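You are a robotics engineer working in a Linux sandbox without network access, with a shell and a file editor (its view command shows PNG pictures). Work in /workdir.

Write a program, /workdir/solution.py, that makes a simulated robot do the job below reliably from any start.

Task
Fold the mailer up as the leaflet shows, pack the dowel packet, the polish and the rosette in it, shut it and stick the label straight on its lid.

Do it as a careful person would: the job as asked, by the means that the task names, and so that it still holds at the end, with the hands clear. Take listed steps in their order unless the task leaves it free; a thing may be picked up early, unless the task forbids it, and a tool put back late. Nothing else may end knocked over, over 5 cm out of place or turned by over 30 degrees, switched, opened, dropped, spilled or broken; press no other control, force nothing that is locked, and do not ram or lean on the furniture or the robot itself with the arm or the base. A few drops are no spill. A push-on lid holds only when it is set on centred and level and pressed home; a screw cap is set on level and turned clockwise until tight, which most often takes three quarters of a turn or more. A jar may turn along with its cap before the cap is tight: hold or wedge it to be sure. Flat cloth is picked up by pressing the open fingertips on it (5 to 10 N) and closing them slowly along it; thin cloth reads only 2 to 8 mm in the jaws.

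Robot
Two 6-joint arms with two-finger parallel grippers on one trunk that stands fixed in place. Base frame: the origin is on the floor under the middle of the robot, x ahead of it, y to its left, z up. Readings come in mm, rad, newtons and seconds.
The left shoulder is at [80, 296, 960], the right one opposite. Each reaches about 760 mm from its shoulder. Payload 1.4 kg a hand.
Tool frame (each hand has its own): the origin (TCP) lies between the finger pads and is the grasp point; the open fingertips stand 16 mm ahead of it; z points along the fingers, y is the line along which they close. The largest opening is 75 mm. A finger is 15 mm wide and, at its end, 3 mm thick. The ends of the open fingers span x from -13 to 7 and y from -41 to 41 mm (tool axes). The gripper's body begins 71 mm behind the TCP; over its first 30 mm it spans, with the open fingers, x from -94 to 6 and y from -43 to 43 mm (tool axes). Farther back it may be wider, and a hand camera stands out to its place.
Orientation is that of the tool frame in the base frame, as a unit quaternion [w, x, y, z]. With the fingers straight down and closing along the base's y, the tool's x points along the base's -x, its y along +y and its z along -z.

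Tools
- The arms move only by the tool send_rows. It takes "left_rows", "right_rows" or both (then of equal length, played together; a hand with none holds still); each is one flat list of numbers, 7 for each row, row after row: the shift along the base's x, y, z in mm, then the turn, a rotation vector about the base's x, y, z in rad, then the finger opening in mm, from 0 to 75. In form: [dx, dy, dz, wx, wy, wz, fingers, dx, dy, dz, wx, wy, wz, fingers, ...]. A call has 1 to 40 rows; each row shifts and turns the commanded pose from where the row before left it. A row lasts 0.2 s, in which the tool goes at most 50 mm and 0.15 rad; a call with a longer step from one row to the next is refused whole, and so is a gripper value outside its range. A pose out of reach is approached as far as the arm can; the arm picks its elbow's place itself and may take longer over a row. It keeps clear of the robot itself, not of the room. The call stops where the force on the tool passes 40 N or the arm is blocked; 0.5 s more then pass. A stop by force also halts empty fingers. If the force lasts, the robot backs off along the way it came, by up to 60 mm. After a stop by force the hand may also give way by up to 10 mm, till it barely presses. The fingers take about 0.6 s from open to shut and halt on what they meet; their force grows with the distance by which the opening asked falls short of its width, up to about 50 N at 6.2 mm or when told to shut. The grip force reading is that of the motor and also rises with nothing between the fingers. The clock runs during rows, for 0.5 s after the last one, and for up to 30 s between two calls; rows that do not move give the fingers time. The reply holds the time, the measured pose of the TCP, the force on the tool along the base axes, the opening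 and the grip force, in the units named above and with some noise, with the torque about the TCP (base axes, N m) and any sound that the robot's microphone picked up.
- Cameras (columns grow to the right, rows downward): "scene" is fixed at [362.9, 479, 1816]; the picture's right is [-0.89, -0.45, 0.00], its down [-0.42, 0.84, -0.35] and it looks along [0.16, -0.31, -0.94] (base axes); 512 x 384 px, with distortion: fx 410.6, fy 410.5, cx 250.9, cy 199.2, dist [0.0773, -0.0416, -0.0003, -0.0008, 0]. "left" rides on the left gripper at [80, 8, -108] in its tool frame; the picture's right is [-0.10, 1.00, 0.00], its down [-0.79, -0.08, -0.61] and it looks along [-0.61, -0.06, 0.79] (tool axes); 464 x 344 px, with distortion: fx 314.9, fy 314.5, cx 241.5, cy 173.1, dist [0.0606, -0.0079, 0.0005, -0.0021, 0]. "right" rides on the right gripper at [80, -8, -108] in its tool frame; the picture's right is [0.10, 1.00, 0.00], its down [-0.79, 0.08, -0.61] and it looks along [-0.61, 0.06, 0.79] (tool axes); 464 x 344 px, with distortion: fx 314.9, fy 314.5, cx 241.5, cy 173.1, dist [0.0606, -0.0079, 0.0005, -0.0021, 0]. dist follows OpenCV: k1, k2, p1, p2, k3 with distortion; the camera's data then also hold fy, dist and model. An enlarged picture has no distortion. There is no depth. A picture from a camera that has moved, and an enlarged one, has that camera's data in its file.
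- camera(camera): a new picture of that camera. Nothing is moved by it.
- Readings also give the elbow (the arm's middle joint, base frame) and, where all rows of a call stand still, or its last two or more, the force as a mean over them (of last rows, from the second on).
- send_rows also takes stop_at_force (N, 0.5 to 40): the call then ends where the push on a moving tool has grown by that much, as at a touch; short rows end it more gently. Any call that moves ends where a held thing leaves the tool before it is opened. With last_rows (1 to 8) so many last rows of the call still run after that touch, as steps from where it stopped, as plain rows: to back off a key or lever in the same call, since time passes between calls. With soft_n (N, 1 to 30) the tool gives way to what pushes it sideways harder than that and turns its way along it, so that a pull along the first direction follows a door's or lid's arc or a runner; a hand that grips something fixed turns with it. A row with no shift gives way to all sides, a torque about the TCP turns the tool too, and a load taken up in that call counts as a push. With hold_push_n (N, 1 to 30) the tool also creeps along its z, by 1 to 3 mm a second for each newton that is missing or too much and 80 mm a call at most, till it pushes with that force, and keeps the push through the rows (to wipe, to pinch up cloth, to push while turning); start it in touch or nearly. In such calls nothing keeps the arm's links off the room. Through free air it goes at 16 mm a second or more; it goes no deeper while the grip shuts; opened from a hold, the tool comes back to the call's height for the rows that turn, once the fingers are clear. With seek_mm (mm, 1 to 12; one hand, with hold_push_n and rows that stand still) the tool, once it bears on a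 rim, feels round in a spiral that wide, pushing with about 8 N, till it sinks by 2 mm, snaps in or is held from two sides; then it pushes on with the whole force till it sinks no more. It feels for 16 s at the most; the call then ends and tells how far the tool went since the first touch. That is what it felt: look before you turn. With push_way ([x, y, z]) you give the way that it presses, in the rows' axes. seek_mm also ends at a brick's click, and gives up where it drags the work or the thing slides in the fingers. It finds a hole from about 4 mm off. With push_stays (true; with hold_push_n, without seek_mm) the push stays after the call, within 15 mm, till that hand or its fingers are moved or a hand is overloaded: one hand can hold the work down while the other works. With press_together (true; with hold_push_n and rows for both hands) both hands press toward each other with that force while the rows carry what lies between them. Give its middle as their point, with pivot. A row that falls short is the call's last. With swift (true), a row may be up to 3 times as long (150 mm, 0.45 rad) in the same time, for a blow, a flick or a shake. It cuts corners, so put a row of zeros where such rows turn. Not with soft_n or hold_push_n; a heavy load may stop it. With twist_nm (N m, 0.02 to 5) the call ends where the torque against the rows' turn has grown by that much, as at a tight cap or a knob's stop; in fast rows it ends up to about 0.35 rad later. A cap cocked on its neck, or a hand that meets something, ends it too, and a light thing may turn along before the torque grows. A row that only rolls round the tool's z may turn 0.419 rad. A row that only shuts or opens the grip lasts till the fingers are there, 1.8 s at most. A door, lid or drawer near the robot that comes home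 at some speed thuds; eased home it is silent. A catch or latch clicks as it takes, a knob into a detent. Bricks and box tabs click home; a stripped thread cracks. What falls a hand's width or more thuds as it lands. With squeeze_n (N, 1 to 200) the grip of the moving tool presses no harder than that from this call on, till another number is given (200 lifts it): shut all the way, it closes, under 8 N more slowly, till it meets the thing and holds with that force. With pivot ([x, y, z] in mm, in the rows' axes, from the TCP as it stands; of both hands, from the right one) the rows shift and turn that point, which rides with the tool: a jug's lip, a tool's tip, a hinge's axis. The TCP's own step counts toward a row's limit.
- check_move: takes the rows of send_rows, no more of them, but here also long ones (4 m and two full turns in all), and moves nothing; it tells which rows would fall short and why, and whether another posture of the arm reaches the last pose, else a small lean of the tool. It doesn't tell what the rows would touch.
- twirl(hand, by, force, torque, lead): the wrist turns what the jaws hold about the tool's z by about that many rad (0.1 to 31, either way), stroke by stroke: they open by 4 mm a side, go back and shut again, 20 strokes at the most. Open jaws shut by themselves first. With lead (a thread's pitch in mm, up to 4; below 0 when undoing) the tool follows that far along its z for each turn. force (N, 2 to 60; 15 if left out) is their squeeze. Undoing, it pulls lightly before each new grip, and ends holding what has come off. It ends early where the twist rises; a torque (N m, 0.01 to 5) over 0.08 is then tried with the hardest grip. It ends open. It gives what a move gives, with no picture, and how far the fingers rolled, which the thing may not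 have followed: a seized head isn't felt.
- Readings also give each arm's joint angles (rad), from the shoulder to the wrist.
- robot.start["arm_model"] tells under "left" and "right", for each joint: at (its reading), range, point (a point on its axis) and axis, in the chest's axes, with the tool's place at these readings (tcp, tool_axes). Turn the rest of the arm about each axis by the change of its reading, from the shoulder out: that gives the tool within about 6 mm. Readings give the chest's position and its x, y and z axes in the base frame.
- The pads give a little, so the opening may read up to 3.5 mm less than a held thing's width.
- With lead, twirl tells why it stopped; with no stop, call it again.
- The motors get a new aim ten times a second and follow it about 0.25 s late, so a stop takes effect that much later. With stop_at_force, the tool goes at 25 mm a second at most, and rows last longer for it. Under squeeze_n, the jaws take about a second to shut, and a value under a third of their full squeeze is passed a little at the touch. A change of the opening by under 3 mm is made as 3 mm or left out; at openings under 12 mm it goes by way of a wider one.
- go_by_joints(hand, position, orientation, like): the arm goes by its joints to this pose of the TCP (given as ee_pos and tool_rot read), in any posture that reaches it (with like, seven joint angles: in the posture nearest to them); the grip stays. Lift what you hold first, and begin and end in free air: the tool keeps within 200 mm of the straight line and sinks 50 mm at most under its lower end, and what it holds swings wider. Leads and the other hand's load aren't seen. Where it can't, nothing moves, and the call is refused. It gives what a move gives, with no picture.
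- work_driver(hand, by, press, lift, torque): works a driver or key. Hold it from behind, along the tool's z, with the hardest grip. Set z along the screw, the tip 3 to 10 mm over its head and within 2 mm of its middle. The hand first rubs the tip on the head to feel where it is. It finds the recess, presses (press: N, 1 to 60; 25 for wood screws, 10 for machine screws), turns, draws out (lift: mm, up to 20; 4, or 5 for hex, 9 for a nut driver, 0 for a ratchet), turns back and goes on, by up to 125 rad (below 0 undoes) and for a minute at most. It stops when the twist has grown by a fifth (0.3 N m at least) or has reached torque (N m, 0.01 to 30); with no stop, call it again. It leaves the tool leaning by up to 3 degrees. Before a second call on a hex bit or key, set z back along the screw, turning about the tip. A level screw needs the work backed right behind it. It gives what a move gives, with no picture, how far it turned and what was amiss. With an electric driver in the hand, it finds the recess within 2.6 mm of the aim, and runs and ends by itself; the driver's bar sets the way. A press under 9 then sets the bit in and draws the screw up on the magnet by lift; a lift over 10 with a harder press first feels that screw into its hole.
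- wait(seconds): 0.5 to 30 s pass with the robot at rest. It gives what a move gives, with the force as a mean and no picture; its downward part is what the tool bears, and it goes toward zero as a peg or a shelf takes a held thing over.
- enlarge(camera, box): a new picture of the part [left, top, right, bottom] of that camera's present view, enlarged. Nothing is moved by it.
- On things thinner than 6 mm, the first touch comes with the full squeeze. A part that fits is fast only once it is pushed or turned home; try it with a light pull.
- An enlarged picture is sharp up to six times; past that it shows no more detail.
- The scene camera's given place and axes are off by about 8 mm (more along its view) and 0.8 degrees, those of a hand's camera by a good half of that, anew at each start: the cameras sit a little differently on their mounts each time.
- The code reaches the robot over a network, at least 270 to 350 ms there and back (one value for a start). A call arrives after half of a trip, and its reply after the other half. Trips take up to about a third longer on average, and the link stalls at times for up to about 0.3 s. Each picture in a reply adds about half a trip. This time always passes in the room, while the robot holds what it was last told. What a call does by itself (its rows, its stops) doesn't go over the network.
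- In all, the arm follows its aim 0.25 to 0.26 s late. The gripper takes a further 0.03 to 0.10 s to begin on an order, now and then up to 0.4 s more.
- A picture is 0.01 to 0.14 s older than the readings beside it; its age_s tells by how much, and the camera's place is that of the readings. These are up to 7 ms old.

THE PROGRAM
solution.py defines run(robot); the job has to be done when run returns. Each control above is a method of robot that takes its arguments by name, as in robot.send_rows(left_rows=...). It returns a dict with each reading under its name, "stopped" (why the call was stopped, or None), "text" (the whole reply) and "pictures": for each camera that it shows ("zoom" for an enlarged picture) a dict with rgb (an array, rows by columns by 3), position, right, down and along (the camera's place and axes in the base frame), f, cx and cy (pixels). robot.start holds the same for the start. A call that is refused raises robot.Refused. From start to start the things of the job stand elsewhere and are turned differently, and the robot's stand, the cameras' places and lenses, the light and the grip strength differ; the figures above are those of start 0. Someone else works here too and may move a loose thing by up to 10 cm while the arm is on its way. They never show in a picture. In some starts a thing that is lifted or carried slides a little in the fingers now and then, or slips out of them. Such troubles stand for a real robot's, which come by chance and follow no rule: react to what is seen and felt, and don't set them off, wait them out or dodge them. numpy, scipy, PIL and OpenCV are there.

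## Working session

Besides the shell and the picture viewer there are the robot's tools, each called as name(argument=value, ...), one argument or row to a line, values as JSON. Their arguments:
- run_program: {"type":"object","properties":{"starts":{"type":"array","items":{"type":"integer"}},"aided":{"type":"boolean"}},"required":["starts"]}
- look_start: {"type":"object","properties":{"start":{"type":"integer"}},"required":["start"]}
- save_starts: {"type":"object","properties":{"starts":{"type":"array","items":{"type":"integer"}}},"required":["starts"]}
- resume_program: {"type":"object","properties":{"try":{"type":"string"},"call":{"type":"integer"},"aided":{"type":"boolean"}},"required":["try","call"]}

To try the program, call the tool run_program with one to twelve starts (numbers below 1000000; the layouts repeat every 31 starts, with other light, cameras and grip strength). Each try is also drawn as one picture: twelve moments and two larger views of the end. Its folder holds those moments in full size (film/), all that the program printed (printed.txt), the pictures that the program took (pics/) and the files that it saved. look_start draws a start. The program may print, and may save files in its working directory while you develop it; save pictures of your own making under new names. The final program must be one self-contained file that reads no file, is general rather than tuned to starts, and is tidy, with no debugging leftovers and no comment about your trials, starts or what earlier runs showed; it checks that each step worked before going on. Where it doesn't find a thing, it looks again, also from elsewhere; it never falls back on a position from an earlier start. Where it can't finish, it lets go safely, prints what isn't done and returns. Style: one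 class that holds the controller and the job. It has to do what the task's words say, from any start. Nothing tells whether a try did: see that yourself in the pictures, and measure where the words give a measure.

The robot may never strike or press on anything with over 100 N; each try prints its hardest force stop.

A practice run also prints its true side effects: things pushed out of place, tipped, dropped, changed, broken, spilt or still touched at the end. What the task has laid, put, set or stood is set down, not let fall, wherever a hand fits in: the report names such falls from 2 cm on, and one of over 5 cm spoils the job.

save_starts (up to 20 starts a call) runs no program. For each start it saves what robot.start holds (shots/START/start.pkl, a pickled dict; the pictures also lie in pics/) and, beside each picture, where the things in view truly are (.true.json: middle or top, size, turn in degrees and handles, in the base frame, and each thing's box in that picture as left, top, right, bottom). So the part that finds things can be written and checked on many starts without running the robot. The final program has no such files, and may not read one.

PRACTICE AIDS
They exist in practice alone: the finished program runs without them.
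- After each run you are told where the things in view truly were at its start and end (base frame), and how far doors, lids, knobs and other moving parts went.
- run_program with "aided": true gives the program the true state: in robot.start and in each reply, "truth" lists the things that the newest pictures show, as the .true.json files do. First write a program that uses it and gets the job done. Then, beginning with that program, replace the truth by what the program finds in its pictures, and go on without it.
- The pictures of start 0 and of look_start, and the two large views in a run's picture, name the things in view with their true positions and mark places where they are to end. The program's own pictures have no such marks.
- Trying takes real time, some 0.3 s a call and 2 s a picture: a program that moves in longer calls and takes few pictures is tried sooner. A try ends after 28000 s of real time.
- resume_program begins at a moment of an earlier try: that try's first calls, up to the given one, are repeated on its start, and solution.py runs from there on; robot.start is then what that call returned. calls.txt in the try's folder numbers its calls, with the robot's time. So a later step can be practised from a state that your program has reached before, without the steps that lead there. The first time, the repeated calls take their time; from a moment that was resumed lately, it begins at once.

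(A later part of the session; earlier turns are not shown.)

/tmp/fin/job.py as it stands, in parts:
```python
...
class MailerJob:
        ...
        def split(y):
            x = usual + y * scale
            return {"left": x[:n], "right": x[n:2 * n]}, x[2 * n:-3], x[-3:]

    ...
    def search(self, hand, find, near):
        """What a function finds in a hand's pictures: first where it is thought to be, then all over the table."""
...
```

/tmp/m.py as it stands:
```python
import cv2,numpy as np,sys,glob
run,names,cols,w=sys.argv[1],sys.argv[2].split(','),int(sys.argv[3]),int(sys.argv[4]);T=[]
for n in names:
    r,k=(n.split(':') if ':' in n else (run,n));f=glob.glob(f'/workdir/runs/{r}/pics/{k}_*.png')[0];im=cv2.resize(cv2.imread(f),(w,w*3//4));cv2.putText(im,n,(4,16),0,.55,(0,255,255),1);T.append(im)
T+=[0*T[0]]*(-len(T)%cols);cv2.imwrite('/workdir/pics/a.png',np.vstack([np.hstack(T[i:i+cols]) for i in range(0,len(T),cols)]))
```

View /workdir/pics/a.png

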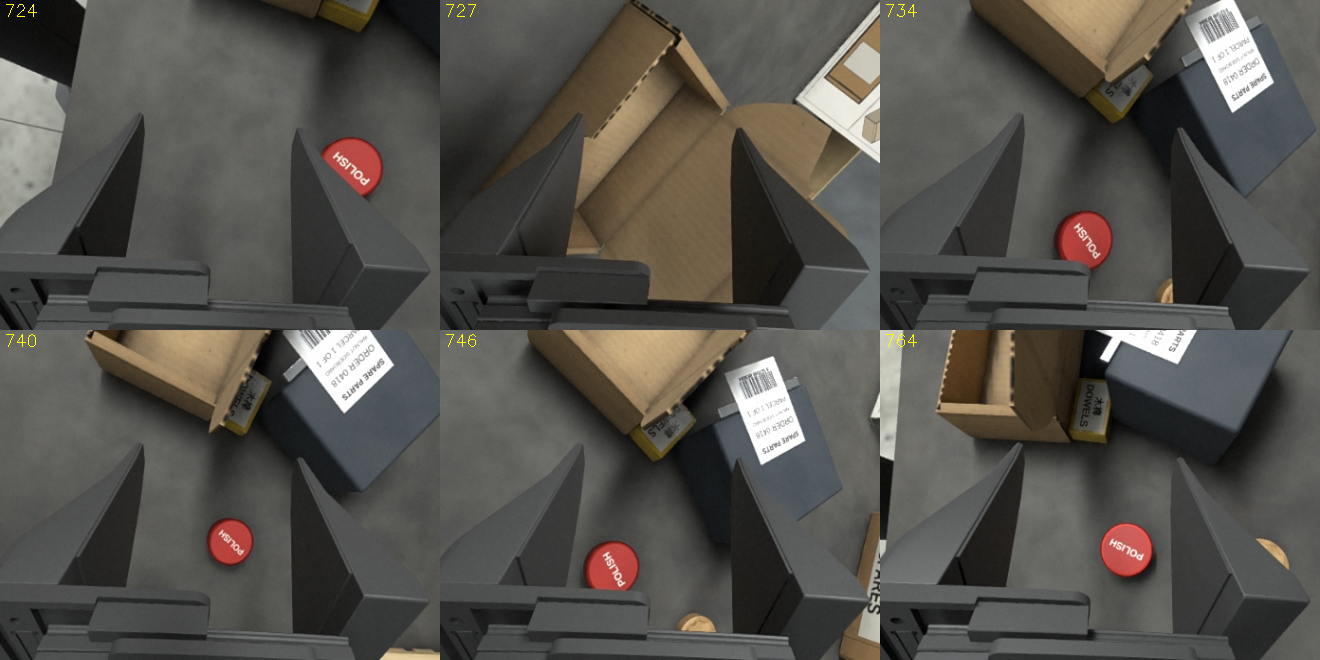

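```bash
cd /workdir/dev; python3 /tmp/m.py 106_start131 072,097,131,191,247,276,297,315,712 3 480
```

```text
(no output)
```

View /workdir/pics/a.png

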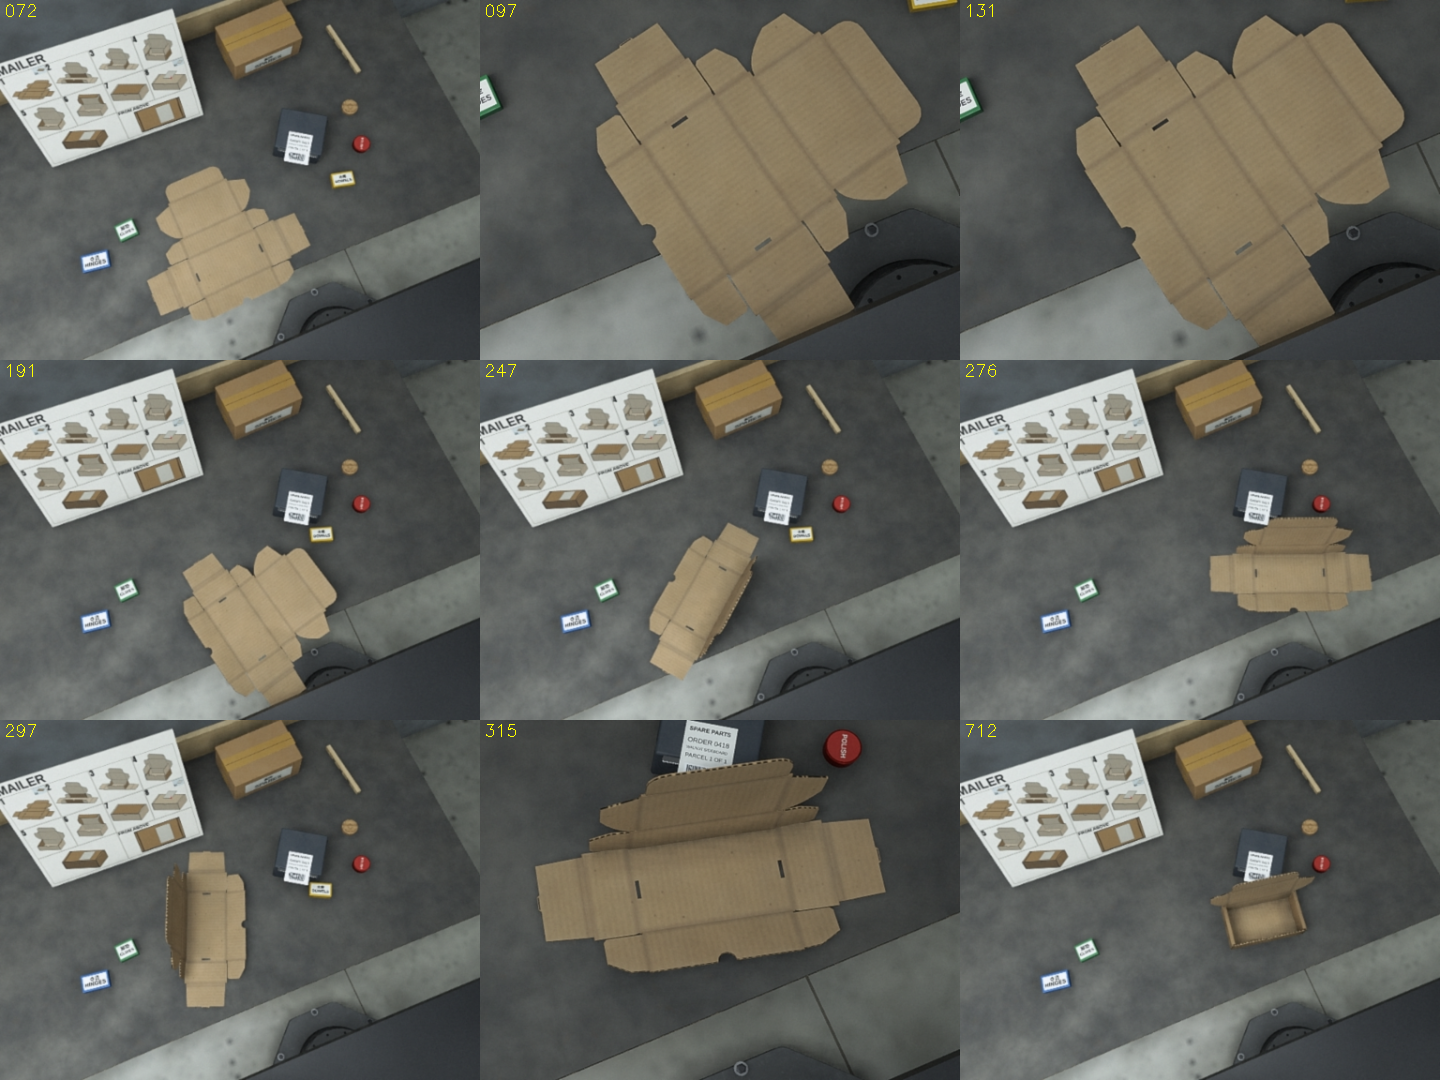

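```bash
cd /workdir/dev; cat > /tmp/v.py <<'EOF'
import cv2,numpy as np,glob,re,sys
B=sys.argv[1];A=[];E=[]
for run in sorted(glob.glob(f'/workdir/runs/{B}_start*')):
    P=open(run+'/printed.txt').read();m=re.search(r'(\d+) s: put the tuck in',P)
    if not m: continue
    calls=[l.split() for l in open(run+'/calls.txt') if l[0].isdigit() or l.strip()[:1].isdigit()]
    shots=[(float(c[1]),c[3]) for c in calls if c[3] in('camera','enlarge')]
    fs=[f for f in sorted(glob.glob(run+'/pics/*.png'),key=lambda f:int(f.split('/')[-1].split('_')[0])) if not f.split('/')[-1].startswith('000')]
    assert len(fs)==len(shots),(len(fs),len(shots))
    t=float(re.search(r'(\d+) s: fold the tuck',P)[1])
    z=[f for f,s in zip(fs,shots) if 'zoom' in f and s[0]<t+.6][-1];e=[f for f in fs if 'zoom' in f][-2:]
    for L,f in((A,z),(E,e[0])):
        im=cv2.imread(f);h,w=im.shape[:2];im=cv2.resize(im[h//8:-h//8,w//8:-w//8],(380,285),interpolation=cv2.INTER_AREA);cv2.putText(im,run[-3:],(4,18),0,.6,(0,255,255),2);L.append(im)
for L,n in((A,'a'),(E,'b')):
    L+=[0*L[0]]*(-len(L)%4);cv2.imwrite(f'/workdir/pics/{n}.png',np.vstack([np.hstack(L[i:i+4]) for i in range(0,len(L),4)]))
EOF
python3 /tmp/v.py 106
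```

```text
(no output)
```

View /workdir/pics/a.png

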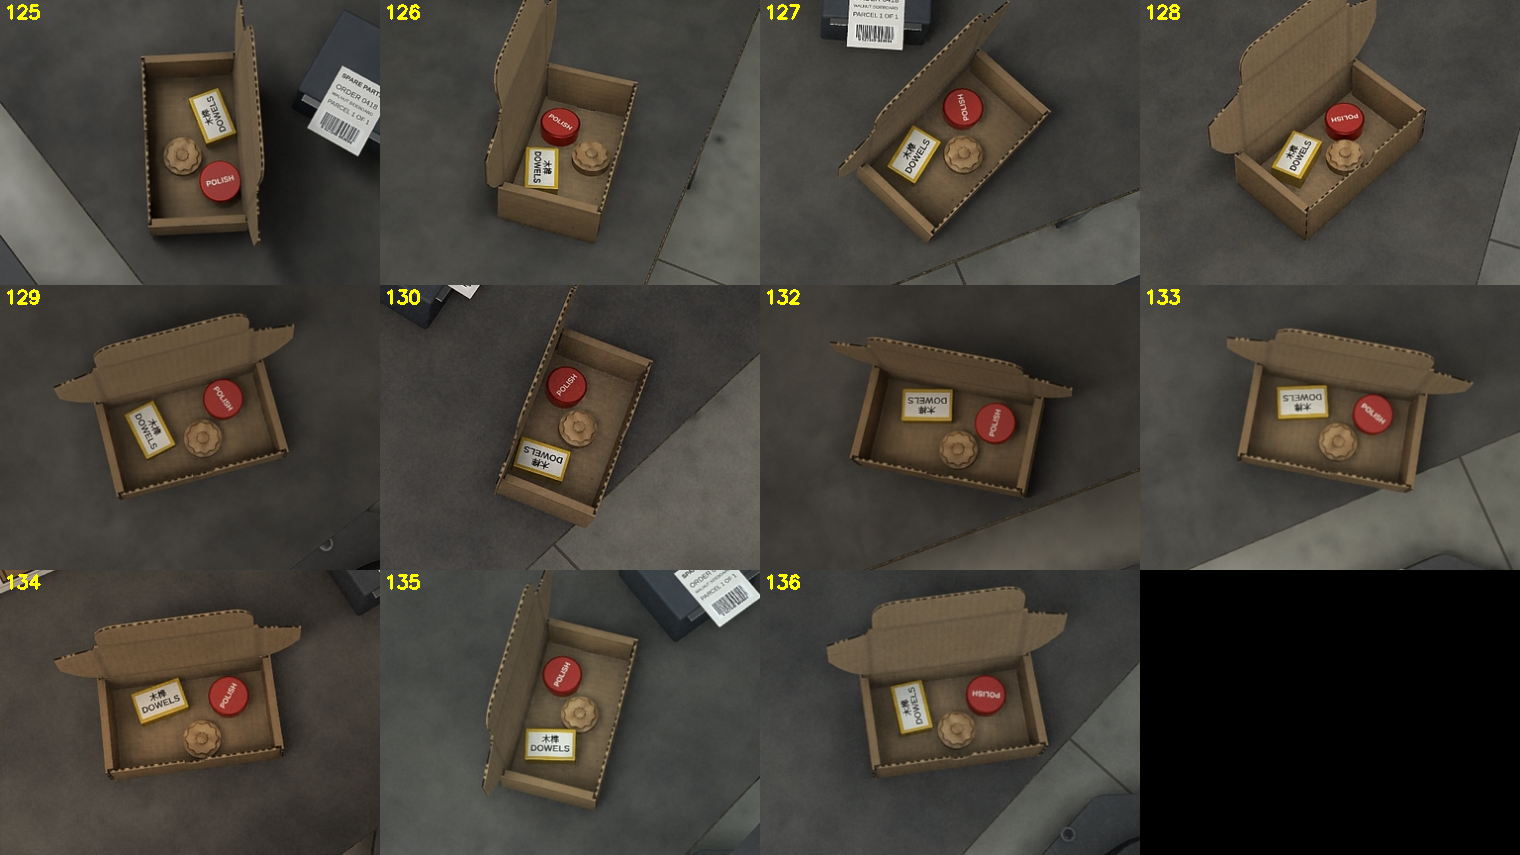

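View /workdir/pics/b.png

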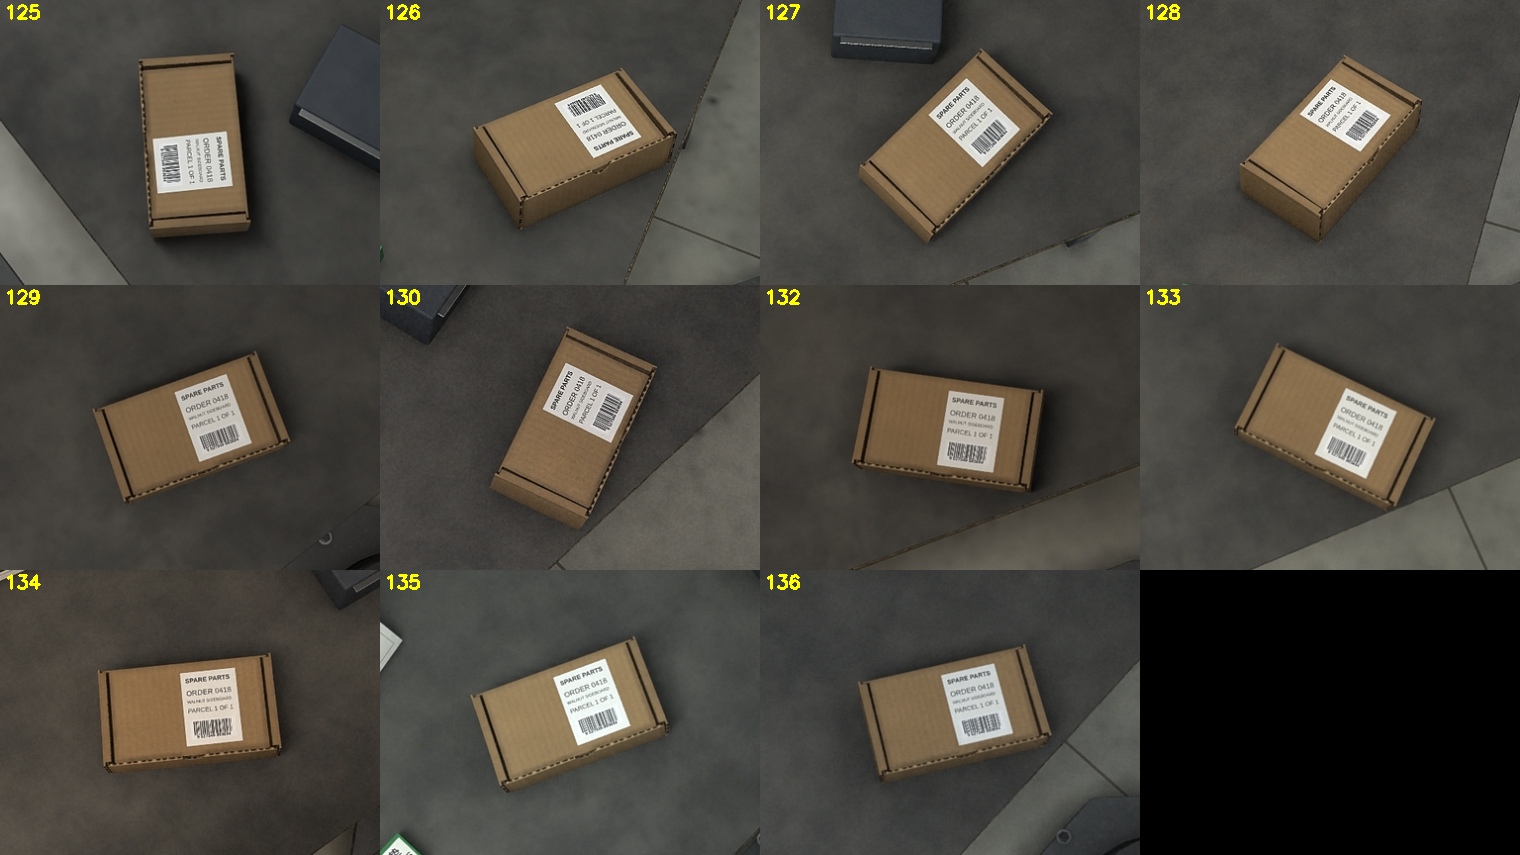

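```bash
cd /workdir; cmp solution.py dev/final_106.py && echo same; wc -l solution.py; python3 -c "import ast;ast.parse(open('solution.py').read());print('ok')"; cat dev/src/80_job.py
```

```text
same
2885 solution.py
ok

    # ---------------------------------------------------------------- the job

    def look_round(self):
        """Find the things that are still to be packed, and all else that is in the way."""
        self.park(*SIDES)
        pic = self.look()
        if self.label is None:
            self.note_label(self.find_label(pic))
        self.things.update({name: thing for name, thing in self.find_things(pic).items() if name not in self.packed})
        self.find_clutter(pic)

    def get_ready(self):
        """Find all things, and calibrate both arms and all cameras on the flat blank."""
        self.park(*SIDES)
        self.sightings, self.fix = [], {hand: ARM_USUAL.copy() for hand in SIDES}
        self.place = self.find_blank(self.look(), self.angles)
        if self.place is None:
            raise Failure("the blank cannot be found")
        M, origin = box_frame(self.place)
        pic = self.zoom(origin + M @ BALANCE, 640)
        self.place = self.fit_edges([pic], (20, 14, 9, 6, 3, 2), (15, 5))["place"]
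        self.sight(pic)
        self.find_table(self.look())
        self.look_round()
        for hand in SIDES:
            self.survey(hand)
            self.park(hand)
            self.check_unmoved()
        self.label = None
        self.find_table(self.look())
        self.look_round()
        self.check()

    def next_folds(self, angles, best):
        """The folds that may come next: their names, their works, their actions, and what should or may come of them."""
        def end_height(name):
            face, reach, *_ = ROWS[name]
            return placed(angles, face, (PANELS[name]["hinge"] + reach * PANELS[name]["out"]) * [1, 1, 0])[2]

        def swing(name, top):
            action = self.sweep if name == "front wall" and self.tries["raise the front wall"] % 2 else self.swing
            return fold(f"raise the {name}", partial(self.swing_work, angles, name, top), action, {name: sprung(top)})

        def side_fold(side):
            outer, bend = f"{side} outer wall", bend_of(angles, side)
            if bend >= 55:
                return fold(f"roll the {outer}", partial(self.roll_work, angles, side), self.roll,
                            {**side_wall(side, 89, 179), "back wall": 87}, side_wall(side, 48, 115))
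            gap = np.clip(15 - 2 * self.tries[f"lift the {outer}"] + 5 * self.tries[f"crease the {outer}"], 7, 19)
            if end_height(outer) < gap and angles[outer] < 45:
                return fold(f"lift the {outer}", partial(self.lift_work, angles, outer), self.scoop, {outer: 12})
            return fold(f"crease the {outer}", partial(self.crease_work, angles, side), self.crease,
                        side_wall(side, 18, 73), side_wall(side, 48, 20))

        if end_height("back wall") < 12:
            return [fold("lift the lid", partial(self.lift_work, angles, "back wall"), self.scoop, {"back wall": 0, "lid": 7})]
        if best["front wall"] < max(16 - 2.5 * self.tries["tip up the blank"], 7) and angles["back wall"] < 30:
            return [fold("tip up the blank", partial(self.tip_work, angles), self.swing, {"front wall": 30}, {"back wall": 20})]
        if best["back wall"] < 25:
            return [fold("pull up the back wall", partial(self.tug_work, angles), self.tug, {"back wall": 35})]
        if best["back wall"] < 77:
            return [swing("back wall", 158)]
        if best["front wall"] < 78:
            return [swing("front wall", 166)]
        sides = [side for side in SIDES if not locked(angles, side)]
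        ears = [fold(f"turn in the {ear}", partial(self.ear_work, angles, ear), self.swing, {ear: 92, PANELS[ear]["parent"]: 68})
                for side in sides for ear in row_and_ears(side)[1:]
                if angles[ear] < 72 and (angles[f"{side} outer wall"] < 35 or bend_of(angles, side) < 55)]
        straight = [side for side in sides if bend_of(angles, side) < 55]
        walls = [fold(name, partial(self.upright_work, angles, wall), self.swing, {wall: 82})
                 for wall, least in (("back wall", 73), ("front wall", 76 if straight else 83)) for name in [f"set the {wall} upright"]
                 if angles[wall] < least - 2 * self.tries[name] and len(sides) == 2]
        wings = [fold(f"bend the {wing} back", partial(self.unbend_work, angles, wing), self.tug, {wing: 5}, {wing: angles[wing] / 2})
                 for side in sides for wing in [f"{side} wing"] if angles[wing] > 25 + 5 * self.tries[f"bend the {wing} back"]]
        failed = sum(self.tries[f"crease the {side} outer wall"] for side in straight)
        lean, leeway = partial(fold, "lean the lid back", partial(self.lean_work, angles), self.swing), self.tries["lean the lid back"]
        if len(sides) == 1 and angles["back wall"] + angles["lid"] > 95.5 + 1.5 * leeway:
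            walls.append(lean({"lid": 3}))
        elif len(sides) == 2 and straight and angles["back wall"] > self.upright(angles) + max(2.5 - 3 * failed, 0) + 2 * leeway:
            walls.append(lean({"back wall": self.upright(angles) - 2}))
        seats = [fold(name, partial(self.seat_work, angles, side), self.dab, {}) for side in SIDES.keys() - self.latched
                 for name in [f"seat the {side} wall"] if angles is self.angles and self.clicks < 2 and self.tries[name] < 2]
        return wings or ears or walls or [side_fold(side) for side in straight or sides] or seats

    def next_flaps(self, angles, best):
        """The folds that may come next on the lid. Only the spring of its tuck holds it shut, so that is bent sparingly."""
        lowered, home = angles["lid"] + angles["back wall"] - 90, {"lid": 90, "tuck": 90, "back wall": 90}
        if lowered > 60:
            again = self.tries["press the lid home"] < (3 if self.ajar or lowered < 84 else 1)
            return [fold("press the lid home", partial(self.home_work, angles), self.press_home, home)] * (
                again and angles is self.angles)
        if angles["tuck"] < 56 - 2 * self.tries["fold the tuck"] and min(angles[wing] for wing in LID_FLAPS[1:]) < 30:
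            top = 122 + 4 * self.tries["fold the tuck"]
            return [fold("fold the tuck", partial(self.tuck_work, angles, top), self.sweep, {"tuck": 64})]
        wings = [fold(f"fold the {wing}", partial(self.wing_work, angles, wing), self.sweep, {wing: 92})
                 for wing in LID_FLAPS[1:] if angles[wing] < 84 - 2 * self.tries[f"fold the {wing}"]]
        return wings or [fold("put the tuck in", partial(self.enter_work, angles), self.enter, home, {"lid": 33, "tuck": 62})]

    def relocate(self, works):
        """Slide the mailer to where the first of these pieces of work can be done, and as many more as can be."""
        self.tries["slide"] += 1
        self.look_round()
        places, costs, first_leg = self.routes()
        target = self.best_place(works, places, costs)
        if target is None:
            raise Failure("there is no place at which the hands reach the mailer")
        merit = self.merit(works, target, -np.inf)
        for legs in range(1, 7):
            leg = first_leg(distance(places, target).argmin())
            self.note("target", target, merit, leg and (leg[0], len(leg[2]), leg[2][-1].round().tolist(), leg[1]["tip"].round().tolist()))
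            if leg is None:
                return
            self.slide(*leg)
            self.check()
            if distance(self.place, target) < 30 or self.merit(works, self.place, merit - 7 * legs) > merit - 7 * legs:
                return
            places, costs, first_leg = self.routes()

    def outlook(self, next_folds, count=6):
        """The works of the folds ahead, if each comes out as it should."""
        angles, best, works = self.angles, self.best, []
        while len(works) < count and (folds := next_folds(angles, best)):
            works.append(folds[0][1]())
            angles = {**angles, **folds[0][3][0]}
            best = {name: max(best[name], angle) for name, angle in angles.items()}
        return works

    def fold_once(self, next_folds):
        """Make one of the next folds, or slide the mailer to where that can be done; tells whether any was left."""
        self.best = {name: max(self.best[name], angle) for name, angle in self.angles.items()}
        folds = next_folds(self.angles, self.best)
        for name, lay_out, action, outcomes in folds:
            work = lay_out()
            for options in filter(None, (work, work["holds"])):
                options["cost"] += min(self.tries[name], 2) * self.rng.uniform(-2, 2, len(options["cost"]))
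            plan = self.choose(work, self.place)
            self.note("fold", name, plan and plan["score"])
            if plan and plan["score"] > -6 - 8 * self.tries["slide"]:
                self.begin(name)
                self.carry_out(plan, action)
                self.mark("done")
                self.check(*outcomes)
                self.mark(name)
                return True
        if folds:
            self.relocate(self.outlook(next_folds))
            self.mark("relocated")
        return bool(folds)

    def fold_tray(self):
        """A blank that rocks on its back wall's crease only looks as if its front wall had been raised."""
        self.angles["front wall"] *= self.tries["tip up the blank"] > 0
        return self.fold_once(self.next_folds)

    def shut_once(self):
        """With its tuck folded the mailer is hard to slide, so it first goes to where the whole lid can be worked on."""
        if not self.tries["fold the tuck"] and not self.tries["slide"]:
            works = self.outlook(self.next_flaps)
            if grips := self.label and self.label_grips():
                shut = {**self.angles, **dict.fromkeys(("back wall", "lid", *LID_FLAPS), 90)}
                works.append(dict(self.label_work(shut, grips), weight=0.12))
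            if not all((plan := self.choose(work, self.place)) and plan["score"] > 4 for work in works):
                self.relocate(works)
                self.mark("relocated")
        return self.fold_once(self.next_flaps)

    def begin(self, name):
        """Count a try at something, and give up what never comes out right: the sooner, the later it is."""
        self.repeats = self.tries[name]
        self.tries[name] += 1
        self.tries["slide"] = 0
        if self.tries[name] > (9 if self.now["time"] < PATIENCE else 5):
            raise Failure(f"it does not work to {name}")
        print(f"{self.now['time']:.0f} s: {name}" + " again" * bool(self.repeats))

    def search(self, hand, find, near):
        """What a function finds in a hand's pictures: first where it is thought to be, then all over the table."""
        spots = [vec(self.edge + x, y, TABLE) for x, y in ((120, -330), (320, -330), (320, -110), (120, -110), (220, 110))]
        for spot in spots if near is None else [near, near, *spots]:
            q, _, Rs = self.views(hand, spot, 15, (220, 320))
            if len(q):
                self.travel(hand, q[np.argmin(4 * Rs[:, 2, 2] + np.abs(q - self.aim[hand]).max(1))], 75)
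                if found := find(self.look(hand)):
                    return found
        return None

    def locate(self, name):
        """Find a thing on the table from above, and then more exactly with the right hand's camera; tells whether it is there."""
        self.look_round()
        self.note("from above", name, name in self.things and (self.things[name]["middle"].round(1), self.things[name]["yaw"], self.things[name]["match"]))
        found = self.search("right", lambda pic: self.find_things(pic).get(name), self.things.get(name, {}).get("middle"))
        self.note("from near", name, found and (found["middle"].round(1), found["yaw"], found["match"]), self.truth.get(name))
        if found:
            self.things[name] = found
            self.map_room()
        return bool(found)

    def tray_view(self):
        """The colours inside the tray, seen from above."""
        self.park(*SIDES)
        M, origin = box_frame(self.place)
        pic = self.zoom(origin, 560)
        tone = np.log(cv2.GaussianBlur(pic["rgb"].astype(np.float32), (0, 0), 1.5) + 12)
        return np.transpose([sample(tone[..., channel], project(origin + TRAY @ M.T, pic)) for channel in range(3)])

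    def trace_lost(self, name, before):
        """A thing that has left the fingers early lies on the table or, if the view of it has changed, in the tray."""
        change = self.tray_view() - before
        change = np.linalg.norm(change - np.median(change, 0), axis=1)
        self.look_round()
        self.note("lost", name, name in self.things, 100 * (change > 0.2).mean())
        if name not in self.things and (change > 0.2).mean() > 0.03:
            top = TRAY[change > 0.7 * np.percentile(change, 97)]
            self.packed[name] = np.r_[top, top - 12 * Z]

    def pack(self, name):
        """One try at packing a thing, or at setting it where it is easier to take; tells whether it is still to be packed."""
        if name in self.packed:
            return False
        before = self.tray_view()
        if not self.locate(name):
            raise Failure(f"the {name} cannot be found")
        work, spot = self.pack_work(self.angles, name), self.things[name]["middle"]
        plan = work and self.choose(work, self.place)
        self.note("pack", name, plan and (plan["score"], plan["settings"]))
        if work and not plan:
            others = (self.pack_work(self.angles, other) for other in self.things if other != name)
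            self.relocate([work, *filter(None, others)])
            self.mark("relocated")
            return True
        hand, grip, spot, there = ("right", plan["settings"][5], spot, plan["settings"][5]) if plan else self.better_spot(name)
        self.note("take", hand, grip, spot, there)
        self.begin(f"pack the {name}")
        if self.fetch(hand, name, grip):
            del self.things[name]
            self.map_room()
            try:
                if plan:
                    self.set_down(name, plan)
            finally:
                if name not in self.packed and self.holding(hand, name):
                    self.put_down(hand, spot, there)
            self.check()
            if name not in self.packed:
                self.trace_lost(name, before)
            self.mark("packed")
        return name not in self.packed

    def take_label(self):
        """One try at taking the label off its feeder, once the lid is within reach; tells whether it is still there."""
        self.look_round()
        if self.label:
            self.note_label(self.find_label(self.zoom(self.label[0], 330)))
        else:
            self.note_label(self.search("right", self.find_label, None))
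        if not self.label:
            raise Failure("the label cannot be found")
        work = self.label_work(self.angles, self.label_grips())
        plan = self.choose(work, self.place)
        if plan is None:
            self.relocate([work, self.dab_work(self.angles, LABEL_SPOT)])
            return True
        hand, grip = plan["hand"], plan["settings"][2]
        self.note("label", hand, plan["settings"], plan["score"], self.label, self.truth.get("label"))
        self.begin("take the label")
        self.note_label(self.search(hand, self.find_label, self.label[0]))
        self.note("near", self.label)
        if self.peel(hand, grip):
            self.carried = {hand: grip}
        return not self.carried

    def lay_label(self):
        """One try at laying the label on the lid; tells whether it is still held."""
        if not self.carried:
            return False
        (hand, grip), = self.carried.items()
        work = self.label_work(self.angles, [(0, hand, grip)])
        plan = self.choose(work, self.place)
        if plan is None:
            self.relocate([work])
        else:
            self.lay(plan)
        return bool(self.carried)

    def label_on_lid(self):
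        """The label's middle in the box's frame, and how far it is from straight."""
        self.check()
        M, origin = box_frame(self.place)
        found = self.find_label(self.zoom(origin + M @ LABEL_SPOT, 330), LABEL_SPOT[2])
        found = found or self.search("right", partial(self.find_label, height=LABEL_SPOT[2]), origin + M @ LABEL_SPOT)
        self.note("on lid", found and ((found[0] - origin) @ M, wrap(found[1] - self.place[2], 90)), self.truth.get("label"))
        if not found or (np.abs((found[0] - origin) @ M)[:2] > (70, 25)).any():
            raise Failure("the label is not on the lid")
        return (found[0] - origin) @ M, wrap(found[1] - self.place[2], 90)

    def press_label(self):
        """One try at pressing the label on; tells whether that is still to be done."""
        work = self.dab_work(self.angles, self.label_on_lid()[0])
        plan = self.choose(work, self.place)
        if plan is None:
            self.relocate([work])
            return True
        self.carry_out(plan, self.dab)
        if abs(skew := self.label_on_lid()[1]) > 5:
            print(f"Not done: the label sits {abs(skew):.0f} degrees askew.")
        return False

    def persist(self, step):
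        """Repeat a step while something is left of it; after a failure, take stock and try again."""
        failure, failures = None, 0
        while failures < 9:
            try:
                if failure and step != self.get_ready:
                    self.check()
                if self.tries["slide"] > 6:
                    raise Failure("the mailer cannot be slid to where the hands reach it")
                if not step():
                    return
                failure = None
            except (Failure, ValueError, IndexError) as error:
                failure, failures = Failure(error), failures + 1
                print(f"Setback: {error}.")
                self.note("FAILURE", error, self.where(error))
        raise failure

    def steps(self):
        return {"find the blank": self.get_ready, "fold up the tray": self.fold_tray,
                **{f"pack the {name}": partial(self.pack, name) for name in THINGS},
                "shut the mailer": self.shut_once, "take the label": self.take_label,
                "lay it on the lid": self.lay_label, "press it on": self.press_label}

    def run(self):
        steps = self.steps()
        try:
            for name in list(steps):
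                self.persist(steps[name])
                del steps[name]
                self.mark("STEP " + name)
        except Failure as failure:
            print(f"Not done: {', '.join(steps)}, because {failure}.")
        if self.ajar:
            print("Not done: the lid does not go all the way home.")
        for hand in self.away[::-1]:
            try:
                self.park(hand)
            except Failure as failure:
                print(f"Not done: clear the {hand} hand away, because {failure}.")


def run(robot):
    MailerJob(robot).run()
```

```bash
cd /workdir; echo "classes:"; grep -n "^class " solution.py; echo "imports:"; grep -n "^import\|^from" solution.py; echo "suspects:"; grep -n -i "open(\|pickle\|truth\|self\.note(\|self\.mark(\|imwrite\|\.save\|np\.load\|TODO\|debug\|start [0-9]\|trial\|earlier run\|sleep" solution.py; echo "prints:"; grep -n "print(" solution.py; echo "comments:"; grep -c "#" solution.py; python3 -m pyflakes solution.py 2>&1 | head; awk 'length>140' solution.py | wc -l; sed -n 1,40p solution.py
```

```text
classes:
483:class Failure(Exception):
487:class MailerJob:
imports:
6:import os
7:import re
8:from collections import Counter
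9:from functools import partial
10:from itertools import product, repeat
15:import cv2
16:import numpy as np
17:from scipy.ndimage import distance_transform_edt, map_coordinates, uniform_filter1d
18:from scipy.optimize import least_squares
19:from scipy.sparse import csr_matrix
20:from scipy.sparse.csgraph import dijkstra
21:from scipy.spatial import cKDTree
22:from scipy.spatial.distance import cdist
23:from scipy.spatial.transform import Rotation
suspects:
prints:
2720:        print(f"{self.now['time']:.0f} s: {name}" + " again" * bool(self.repeats))
2841:            print(f"Not done: the label sits {abs(skew):.0f} degrees askew.")
2858:                print(f"Setback: {error}.")
2874:            print(f"Not done: {', '.join(steps)}, because {failure}.")
2876:            print("Not done: the lid does not go all the way home.")
2881:                print(f"Not done: clear the {hand} hand away, because {failure}.")
comments:
42
python3.13: No module named pyflakes
0
"""Fold a mailer from its flat blank, pack three things in it, shut it and label it.

Units are mm, N and degrees; joint angles are in rad. Poses are those of the true fingertips. The box's own frame
has its origin under the middle of the base, x to the right of the box, y toward the lid and z up.
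"""
import os
import re
from collections import Counter
from functools import partial
from itertools import product, repeat

# The matrices are small, and processor time passes in the room, so one thread is best.
os.environ.update(OMP_NUM_THREADS="1", OPENBLAS_NUM_THREADS="1")

import cv2
import numpy as np
from scipy.ndimage import distance_transform_edt, map_coordinates, uniform_filter1d
from scipy.optimize import least_squares
from scipy.sparse import csr_matrix
from scipy.sparse.csgraph import dijkstra
from scipy.spatial import cKDTree
from scipy.spatial.distance import cdist
from scipy.spatial.transform import Rotation

TABLE = 740.0
CARD = 3.0
X, Y, Z = np.eye(3)
MIDDLE = np.array([450.0, 150.0, TABLE])
# After so many seconds, what does not work is given up sooner.
PATIENCE = 4800

# How far ahead the robot's stand reaches: for its hands, for raised card, and for flat card, which fits under its plate.
STAND = (182.0, 150.0, 110.0)
# Balls that cover that plate, as the cameras see it.
PLATE = np.array([(x, y, 845, 32) for x in (138, 100, 55, 10) for y in range(-400, 401, 25)], float)
SIDES = {"left": -1, "right": 1}
OTHER = {"left": "right", "right": "left"}
JOINTS = [0, 1, 3, 4, 5, 6]
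TIP = np.array([-1.0, 0.0, 16.0])
DOWN = np.diag([-1.0, 1.0, -1.0])
```

```bash
cd /workdir; for d in $(find . -maxdepth 2 -type d -name '106_start*' | sort); do echo "== $d: $(ls $d | tr '\n' ' ')"; grep -i "Setback\|Not done\|pack the .* again\|take the label again" $d/printed.txt | sort | uniq -c; tail -n 1 $d/printed.txt; done
```

```text
== ./runs/106_start125: calls.txt film film.png pics printed.txt solution.py 
3298 s: take the label
== ./runs/106_start126: calls.txt film film.png pics printed.txt solution.py 
      1 Setback: the left hand missed its hold.
3359 s: take the label
== ./runs/106_start127: calls.txt film film.png pics printed.txt solution.py 
3326 s: take the label
== ./runs/106_start128: calls.txt film film.png pics printed.txt solution.py 
3214 s: take the label
== ./runs/106_start129: calls.txt film film.png pics printed.txt solution.py 
      1 2558 s: pack the polish again
      2 Setback: the left hand missed its hold.
3254 s: take the label
== ./runs/106_start130: calls.txt film film.png pics printed.txt solution.py 
3508 s: take the label
== ./runs/106_start131: calls.txt film film.png pics printed.txt solution.py 
      1 Not done: pack the dowel packet, pack the polish, pack the rosette, shut the mailer, take the label, lay it on the lid, press it on, because the dowel packet is out of reach.
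      1 Setback: the dowel packet cannot be found.
      8 Setback: the dowel packet is out of reach.
Not done: pack the dowel packet, pack the polish, pack the rosette, shut the mailer, take the label, lay it on the lid, press it on, because the dowel packet is out of reach.
== ./runs/106_start132: calls.txt film film.png pics printed.txt solution.py 
2999 s: take the label
== ./runs/106_start133: calls.txt film film.png pics printed.txt solution.py 
      3 Setback: the left hand missed its hold.
3032 s: take the label
== ./runs/106_start134: calls.txt film film.png pics printed.txt solution.py 
      1 3369 s: pack the rosette again
      1 3415 s: pack the rosette again
4330 s: take the label
== ./runs/106_start135: calls.txt film film.png pics printed.txt solution.py 
      1 Setback: the right hand missed its hold.
3828 s: take the label
== ./runs/106_start136: calls.txt film film.png pics printed.txt solution.py 
      2 Setback: the left hand missed its hold.
2948 s: take the label
```

```bash
cd /workdir/runs; echo "--129"; grep -n "pack the" 106_start129/printed.txt; awk '{print}' 106_start129/calls.txt | head -3 | cut -c1-220; echo; python3 - <<'E'
import re
for d,a,b in (('106_start129',2490,2562),('106_start134',3300,3470)):
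    print('==',d)
    for l in open(d+'/calls.txt'):
        m=re.findall(r'(\d+\.\d+)',l)
        if m and a<=float(m[0])<=b: print(l.rstrip()[:170])
E
echo "--134"; grep -n "pack the" 106_start134/printed.txt; cat ../dev/src/*.py | awk '/def fetch/,/def set_down/' | head -90; cat /tmp/m.py
```

```text
--129
24:2434 s: pack the dowel packet
25:2501 s: pack the polish
26:2558 s: pack the polish again
27:2629 s: pack the rosette
1 6.8 s send_rows
2 14.5 s send_rows
3 15.0 s camera

== 106_start129
724 2491.9 s send_rows
725 2494.2 s send_rows
726 2494.7 s enlarge
727 2495.3 s enlarge
728 2495.9 s camera
729 2500.8 s send_rows
730 2501.1 s camera
731 2510.4 s send_rows
732 2512.8 s send_rows
733 2513.2 s camera
734 2516.5 s send_rows
735 2521.2 s send_rows
736 2524.5 s send_rows
737 2527.6 s send_rows
738 2532.8 s send_rows
739 2533.2 s camera
740 2535.9 s send_rows
741 2537.7 s send_rows
742 2546.7 s send_rows
743 2548.5 s send_rows
744 2548.9 s enlarge
745 2549.5 s enlarge
746 2550.1 s camera
747 2550.7 s enlarge
748 2551.2 s camera
749 2557.5 s send_rows
750 2557.9 s camera
== 106_start134
964 3303.2 s send_rows
965 3305.9 s send_rows
966 3310.7 s send_rows
967 3318.2 s send_rows
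968 3318.6 s enlarge
969 3320.8 s enlarge
970 3321.4 s camera
971 3326.7 s send_rows
972 3327.1 s camera
973 3338.9 s send_rows
974 3341.4 s send_rows
975 3343.3 s send_rows
976 3343.7 s camera
977 3347.1 s send_rows
978 3352.1 s send_rows
979 3354.9 s send_rows
980 3362.6 s send_rows
981 3363.0 s enlarge
982 3363.7 s camera
983 3369.0 s send_rows
984 3369.4 s camera
985 3381.1 s send_rows
986 3383.7 s send_rows
987 3384.2 s camera
988 3387.4 s send_rows
989 3394.3 s send_rows
990 3397.3 s send_rows
991 3400.5 s send_rows
992 3408.0 s send_rows
993 3408.4 s enlarge
994 3409.0 s camera
995 3415.1 s send_rows
996 3415.5 s camera
997 3424.3 s send_rows
998 3426.8 s send_rows
999 3427.2 s camera
1000 3430.5 s send_rows
1001 3435.4 s send_rows
1002 3438.7 s send_rows
1003 3443.7 s send_rows
1004 3444.3 s camera
1005 3447.0 s send_rows
1006 3450.9 s send_rows
1007 3452.8 s send_rows
1008 3454.4 s send_rows
1009 3456.3 s send_rows
1010 3459.4 s send_rows
1011 3463.9 s send_rows
--134
21:3195 s: pack the dowel packet
22:3263 s: pack the polish
23:3327 s: pack the rosette
24:3369 s: pack the rosette again
25:3415 s: pack the rosette again
    def fetch(self, hand, name, grip):
        """Take a thing off the table, unless it has been moved; tells whether it is held."""
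        middle = self.things[name]["middle"]
        tip, R = grip_pose(middle, *grip)
        self.go(hand, tip + 70 * Z, R, 75)
        self.move(hand, (tip + 38 * Z,), exact=2)
        pic = self.look(hand)
        seen = self.find_things(pic).get(name)
        aside = np.linalg.norm(cross(unit(seen["middle"] - pic["at"]), middle - pic["at"])) if seen else np.inf
        self.note("before", name, aside, seen and ((seen["middle"] - middle).round(1), seen["match"]))
        if aside < 10 or self.tries[f"pack the {name}"] % 3 == 2 and not 16 < aside < np.inf:
            self.move(hand, (tip + 20 * Z,), (tip,), step=8, exact=2)
            self.st(hand, "round it")
            if self.pose(hand)[0][2] - tip[2] < 6:
                self.move(hand, (None, None, 0), rest=3, squeeze_n=11)
                self.st(hand, "gripped")
            if not self.holding(hand, name):
                self.move(hand, (None, None, 75), rest=1)
        self.move(hand, (tip + 70 * Z,), step=10)
        return self.holding(hand, name)

    def put_down(self, hand, spot, grip):
        tip, R = grip_pose(spot, *grip)
        self.go(hand, tip + 70 * Z, R, load=28)
        self.move(hand, (tip,), step=8, exact=2)
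        self.move(hand, (None, None, 75), rest=2)
        self.move(hand, (tip + 70 * Z,))

    def holding(self, hand, name):
        return any(size and -6 < self.width(hand) - size < 5 for size in THINGS[name][:2])

    def set_down(self, name, plan):
import cv2,numpy as np,sys,glob
run,names,cols,w=sys.argv[1],sys.argv[2].split(','),int(sys.argv[3]),int(sys.argv[4]);T=[]
for n in names:
    r,k=(n.split(':') if ':' in n else (run,n));f=glob.glob(f'/workdir/runs/{r}/pics/{k}_*.png')[0];im=cv2.resize(cv2.imread(f),(w,w*3//4));cv2.putText(im,n,(4,16),0,.55,(0,255,255),1);T.append(im)
T+=[0*T[0]]*(-len(T)%cols);cv2.imwrite('/workdir/pics/a.png',np.vstack([np.hstack(T[i:i+cols]) for i in range(0,len(T),cols)]))
```

```bash
cd /workdir/runs; python3 - <<'E'
import glob,os
for d,lo,hi in (('106_start129',726,760),('106_start134',968,1020)):
    k=0;out=[]
    for l in open(d+'/calls.txt'):
        p=l.split()
        if p[3] in('camera','enlarge'):
            k+=1
            if lo<=int(p[0])<=hi: out.append((p[0],p[1],p[3],k,[os.path.basename(f) for f in glob.glob(f'{d}/pics/{k:03d}_*.png')]))
    print(d,k,len(glob.glob(d+'/pics/*.png')),sorted(os.listdir(d+'/pics'))[-3:])
    for o in out: print(o)
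E
cat ../dev/src/*.py | awk '/def set_down/,/def label_grips/' | head -90
```

```text
106_start129 186 189 ['990_left.png', '994_left.json', '994_left.png']
('726', '2494.7', 'enlarge', 126, [])
('727', '2495.3', 'enlarge', 127, [])
('728', '2495.9', 'camera', 128, [])
('730', '2501.1', 'camera', 129, [])
('733', '2513.2', 'camera', 130, [])
('739', '2533.2', 'camera', 131, [])
('744', '2548.9', 'enlarge', 132, [])
('745', '2549.5', 'enlarge', 133, [])
('746', '2550.1', 'camera', 134, ['134_zoom.png'])
('747', '2550.7', 'enlarge', 135, [])
('748', '2551.2', 'camera', 136, ['136_right.png'])
('750', '2557.9', 'camera', 137, [])
('753', '2573.2', 'camera', 138, [])
('758', '2591.2', 'camera', 139, [])
106_start134 289 292 ['996_right.png', '999_right.json', '999_right.png']
('968', '3318.6', 'enlarge', 179, [])
('969', '3320.8', 'enlarge', 180, [])
('970', '3321.4', 'camera', 181, [])
('972', '3327.1', 'camera', 182, [])
('976', '3343.7', 'camera', 183, [])
('981', '3363.0', 'enlarge', 184, ['184_left.png'])
('982', '3363.7', 'camera', 185, [])
('984', '3369.4', 'camera', 186, [])
('987', '3384.2', 'camera', 187, [])
('993', '3408.4', 'enlarge', 188, [])
('994', '3409.0', 'camera', 189, [])
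('996', '3415.5', 'camera', 190, [])
('999', '3427.2', 'camera', 191, [])
('1004', '3444.3', 'camera', 192, [])
('1013', '3472.8', 'enlarge', 193, [])
('1014', '3479.4', 'camera', 194, [])
('1016', '3501.7', 'camera', 195, [])
    def set_down(self, name, plan):
        """Carry a thing into the tray and let go of it, unless it has slipped from the fingers."""
        way, (x, y, *_, yaw) = plan["way"], plan["settings"][1:]
        self.go("right", *self.at(**way[0])[:2], load=28)
        self.refine("right")
        self.move("right", self.at(way[1]["tip"]), exact=1.5)
        if not self.holding("right", name):
            return
        for again in (True, True, False):
            self.move("right", *(self.at(s["tip"]) for s in way[2:]), step=8, exact=2)
            self.st("right", "down")
            if not again or not self.packed or self.tip("right")[2] < way[-1]["tip"][2] + 7:
                break
            # It has come down on what is packed already.
            away = min((vec(x, y) - point[:2] for points in self.packed.values() for point in points), key=np.linalg.norm)
            (x, y), way = (x, y) + 4 * unit(away), shifted(way, 4 * vec(*unit(away), 0))
            self.move("right", self.at(way[2]["tip"]), step=8)
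        self.peek()
        self.packed[name] = block((x, y), THINGS[name], yaw) + (CARD - TABLE) * Z
        self.move("right", (None, None, self.width("right") + 9), rest=3)
        self.move("right", *(self.at(s["tip"]) for s in way[-2::-1]), step=8)

    def peel(self, hand, grip):
        """Take the label by its free end and peel it off the feeder; tells whether it is off."""
        tips, R = self.peel_way(*grip)
        self.go(hand, tips[0], R, 34)
        self.move(hand, (tips[1],), exact=2)
        self.move(hand, (tips[2],), step=8, exact=1.5)
        self.move(hand, (tips[3], None, 0), step=2.2, rest=3)
        self.st(hand, "pinched")
        self.move(hand, *((tip,) for tip in tips[4:]), step=5)
        self.st(hand, "peeled")
        left = self.find_label(self.zoom(self.label[0], 330))
        return self.width(hand) > 0.15 or left is None or np.linalg.norm(left[0] - self.label[0]) > 10

    def lay(self, plan):
        """See how the label sits in the fingers and lay it on; the other hand keeps it down while the sticky finger leaves it."""
        hand, hold, (_, side, grip) = plan["hand"], plan["hold"], plan["settings"]
        self.note("plan", hand, plan["settings"], plan["score"], hold[0]["tip"], hold[0]["R"][:, 2], hold[0]["R"][:, 1], hold[0]["opening"], plan["press"])
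        self.go(hand, *self.at(**plan["way"][0])[:2], load=70)
        self.refine(hand)
        self.move(hand, self.at(**plan["way"][1]), exact=1.5)
        way = self.lay_way(side, grip, *self.held_label(hand, side))
        for s in way[1:6]:
            self.move(hand, self.at(**s), step=5, exact=None if s is way[5] else 1.5)
        self.carried = {}
        self.peek()
        try:
            self.go(OTHER[hand], *self.at(**hold[1])[:3])
            self.take_hold(OTHER[hand], hold[0], plan["press"])
            self.st(OTHER[hand], "hold")
            self.peek()
        finally:
            self.move(hand, self.at(**way[6]), step=3, rest=2)
            self.st(hand, "opened")
            self.move(hand, self.at(**way[7]), step=4)
            self.st(hand, "back")
            self.peek()
            self.move(hand, self.at(**way[8]))
        self.let_go(OTHER[hand], hold)

    def dab(self, hand, way):
        for s in way[1:-1]:
            self.move(hand, self.at(s["tip"] + 8 * Z), exact=3)
            self.move(hand, *(self.at(s["tip"], force=share * s["force"]) for share in (0, 0.6, 1)), step=4, rest=3)
            self.st(hand, "dab")
            self.move(hand, self.at(s["tip"] + 12 * Z), step=6)
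        self.move(hand, self.at(**way[-1]))

    def carry_out(self, plan, action):
        """One hand holds the card, if need be, while the other works."""
        hand, hold = plan["hand"], plan.get("hold")
        self.note("plan", hand, plan["settings"], plan["score"], *((hold[0]["tip"], hold[0]["R"][:, 2], hold[0]["R"][:, 1], hold[0]["opening"], plan["press"]) if hold else ()))
        self.park(*SIDES)
        if hold:
            self.go(OTHER[hand], *self.at(**hold[1])[:3])
            self.refine(OTHER[hand])
        try:
            if hold:
                self.take_hold(OTHER[hand], hold[0], plan["press"])
                self.st(OTHER[hand], "hold")
            self.go(hand, *self.at(**plan["way"][0])[:3])
            self.refine(hand)
            action(hand, plan["way"])
            self.park(hand)
        finally:
            if hold:
                self.let_go(OTHER[hand], hold)

    def find_slot(self, hand, tip):
```

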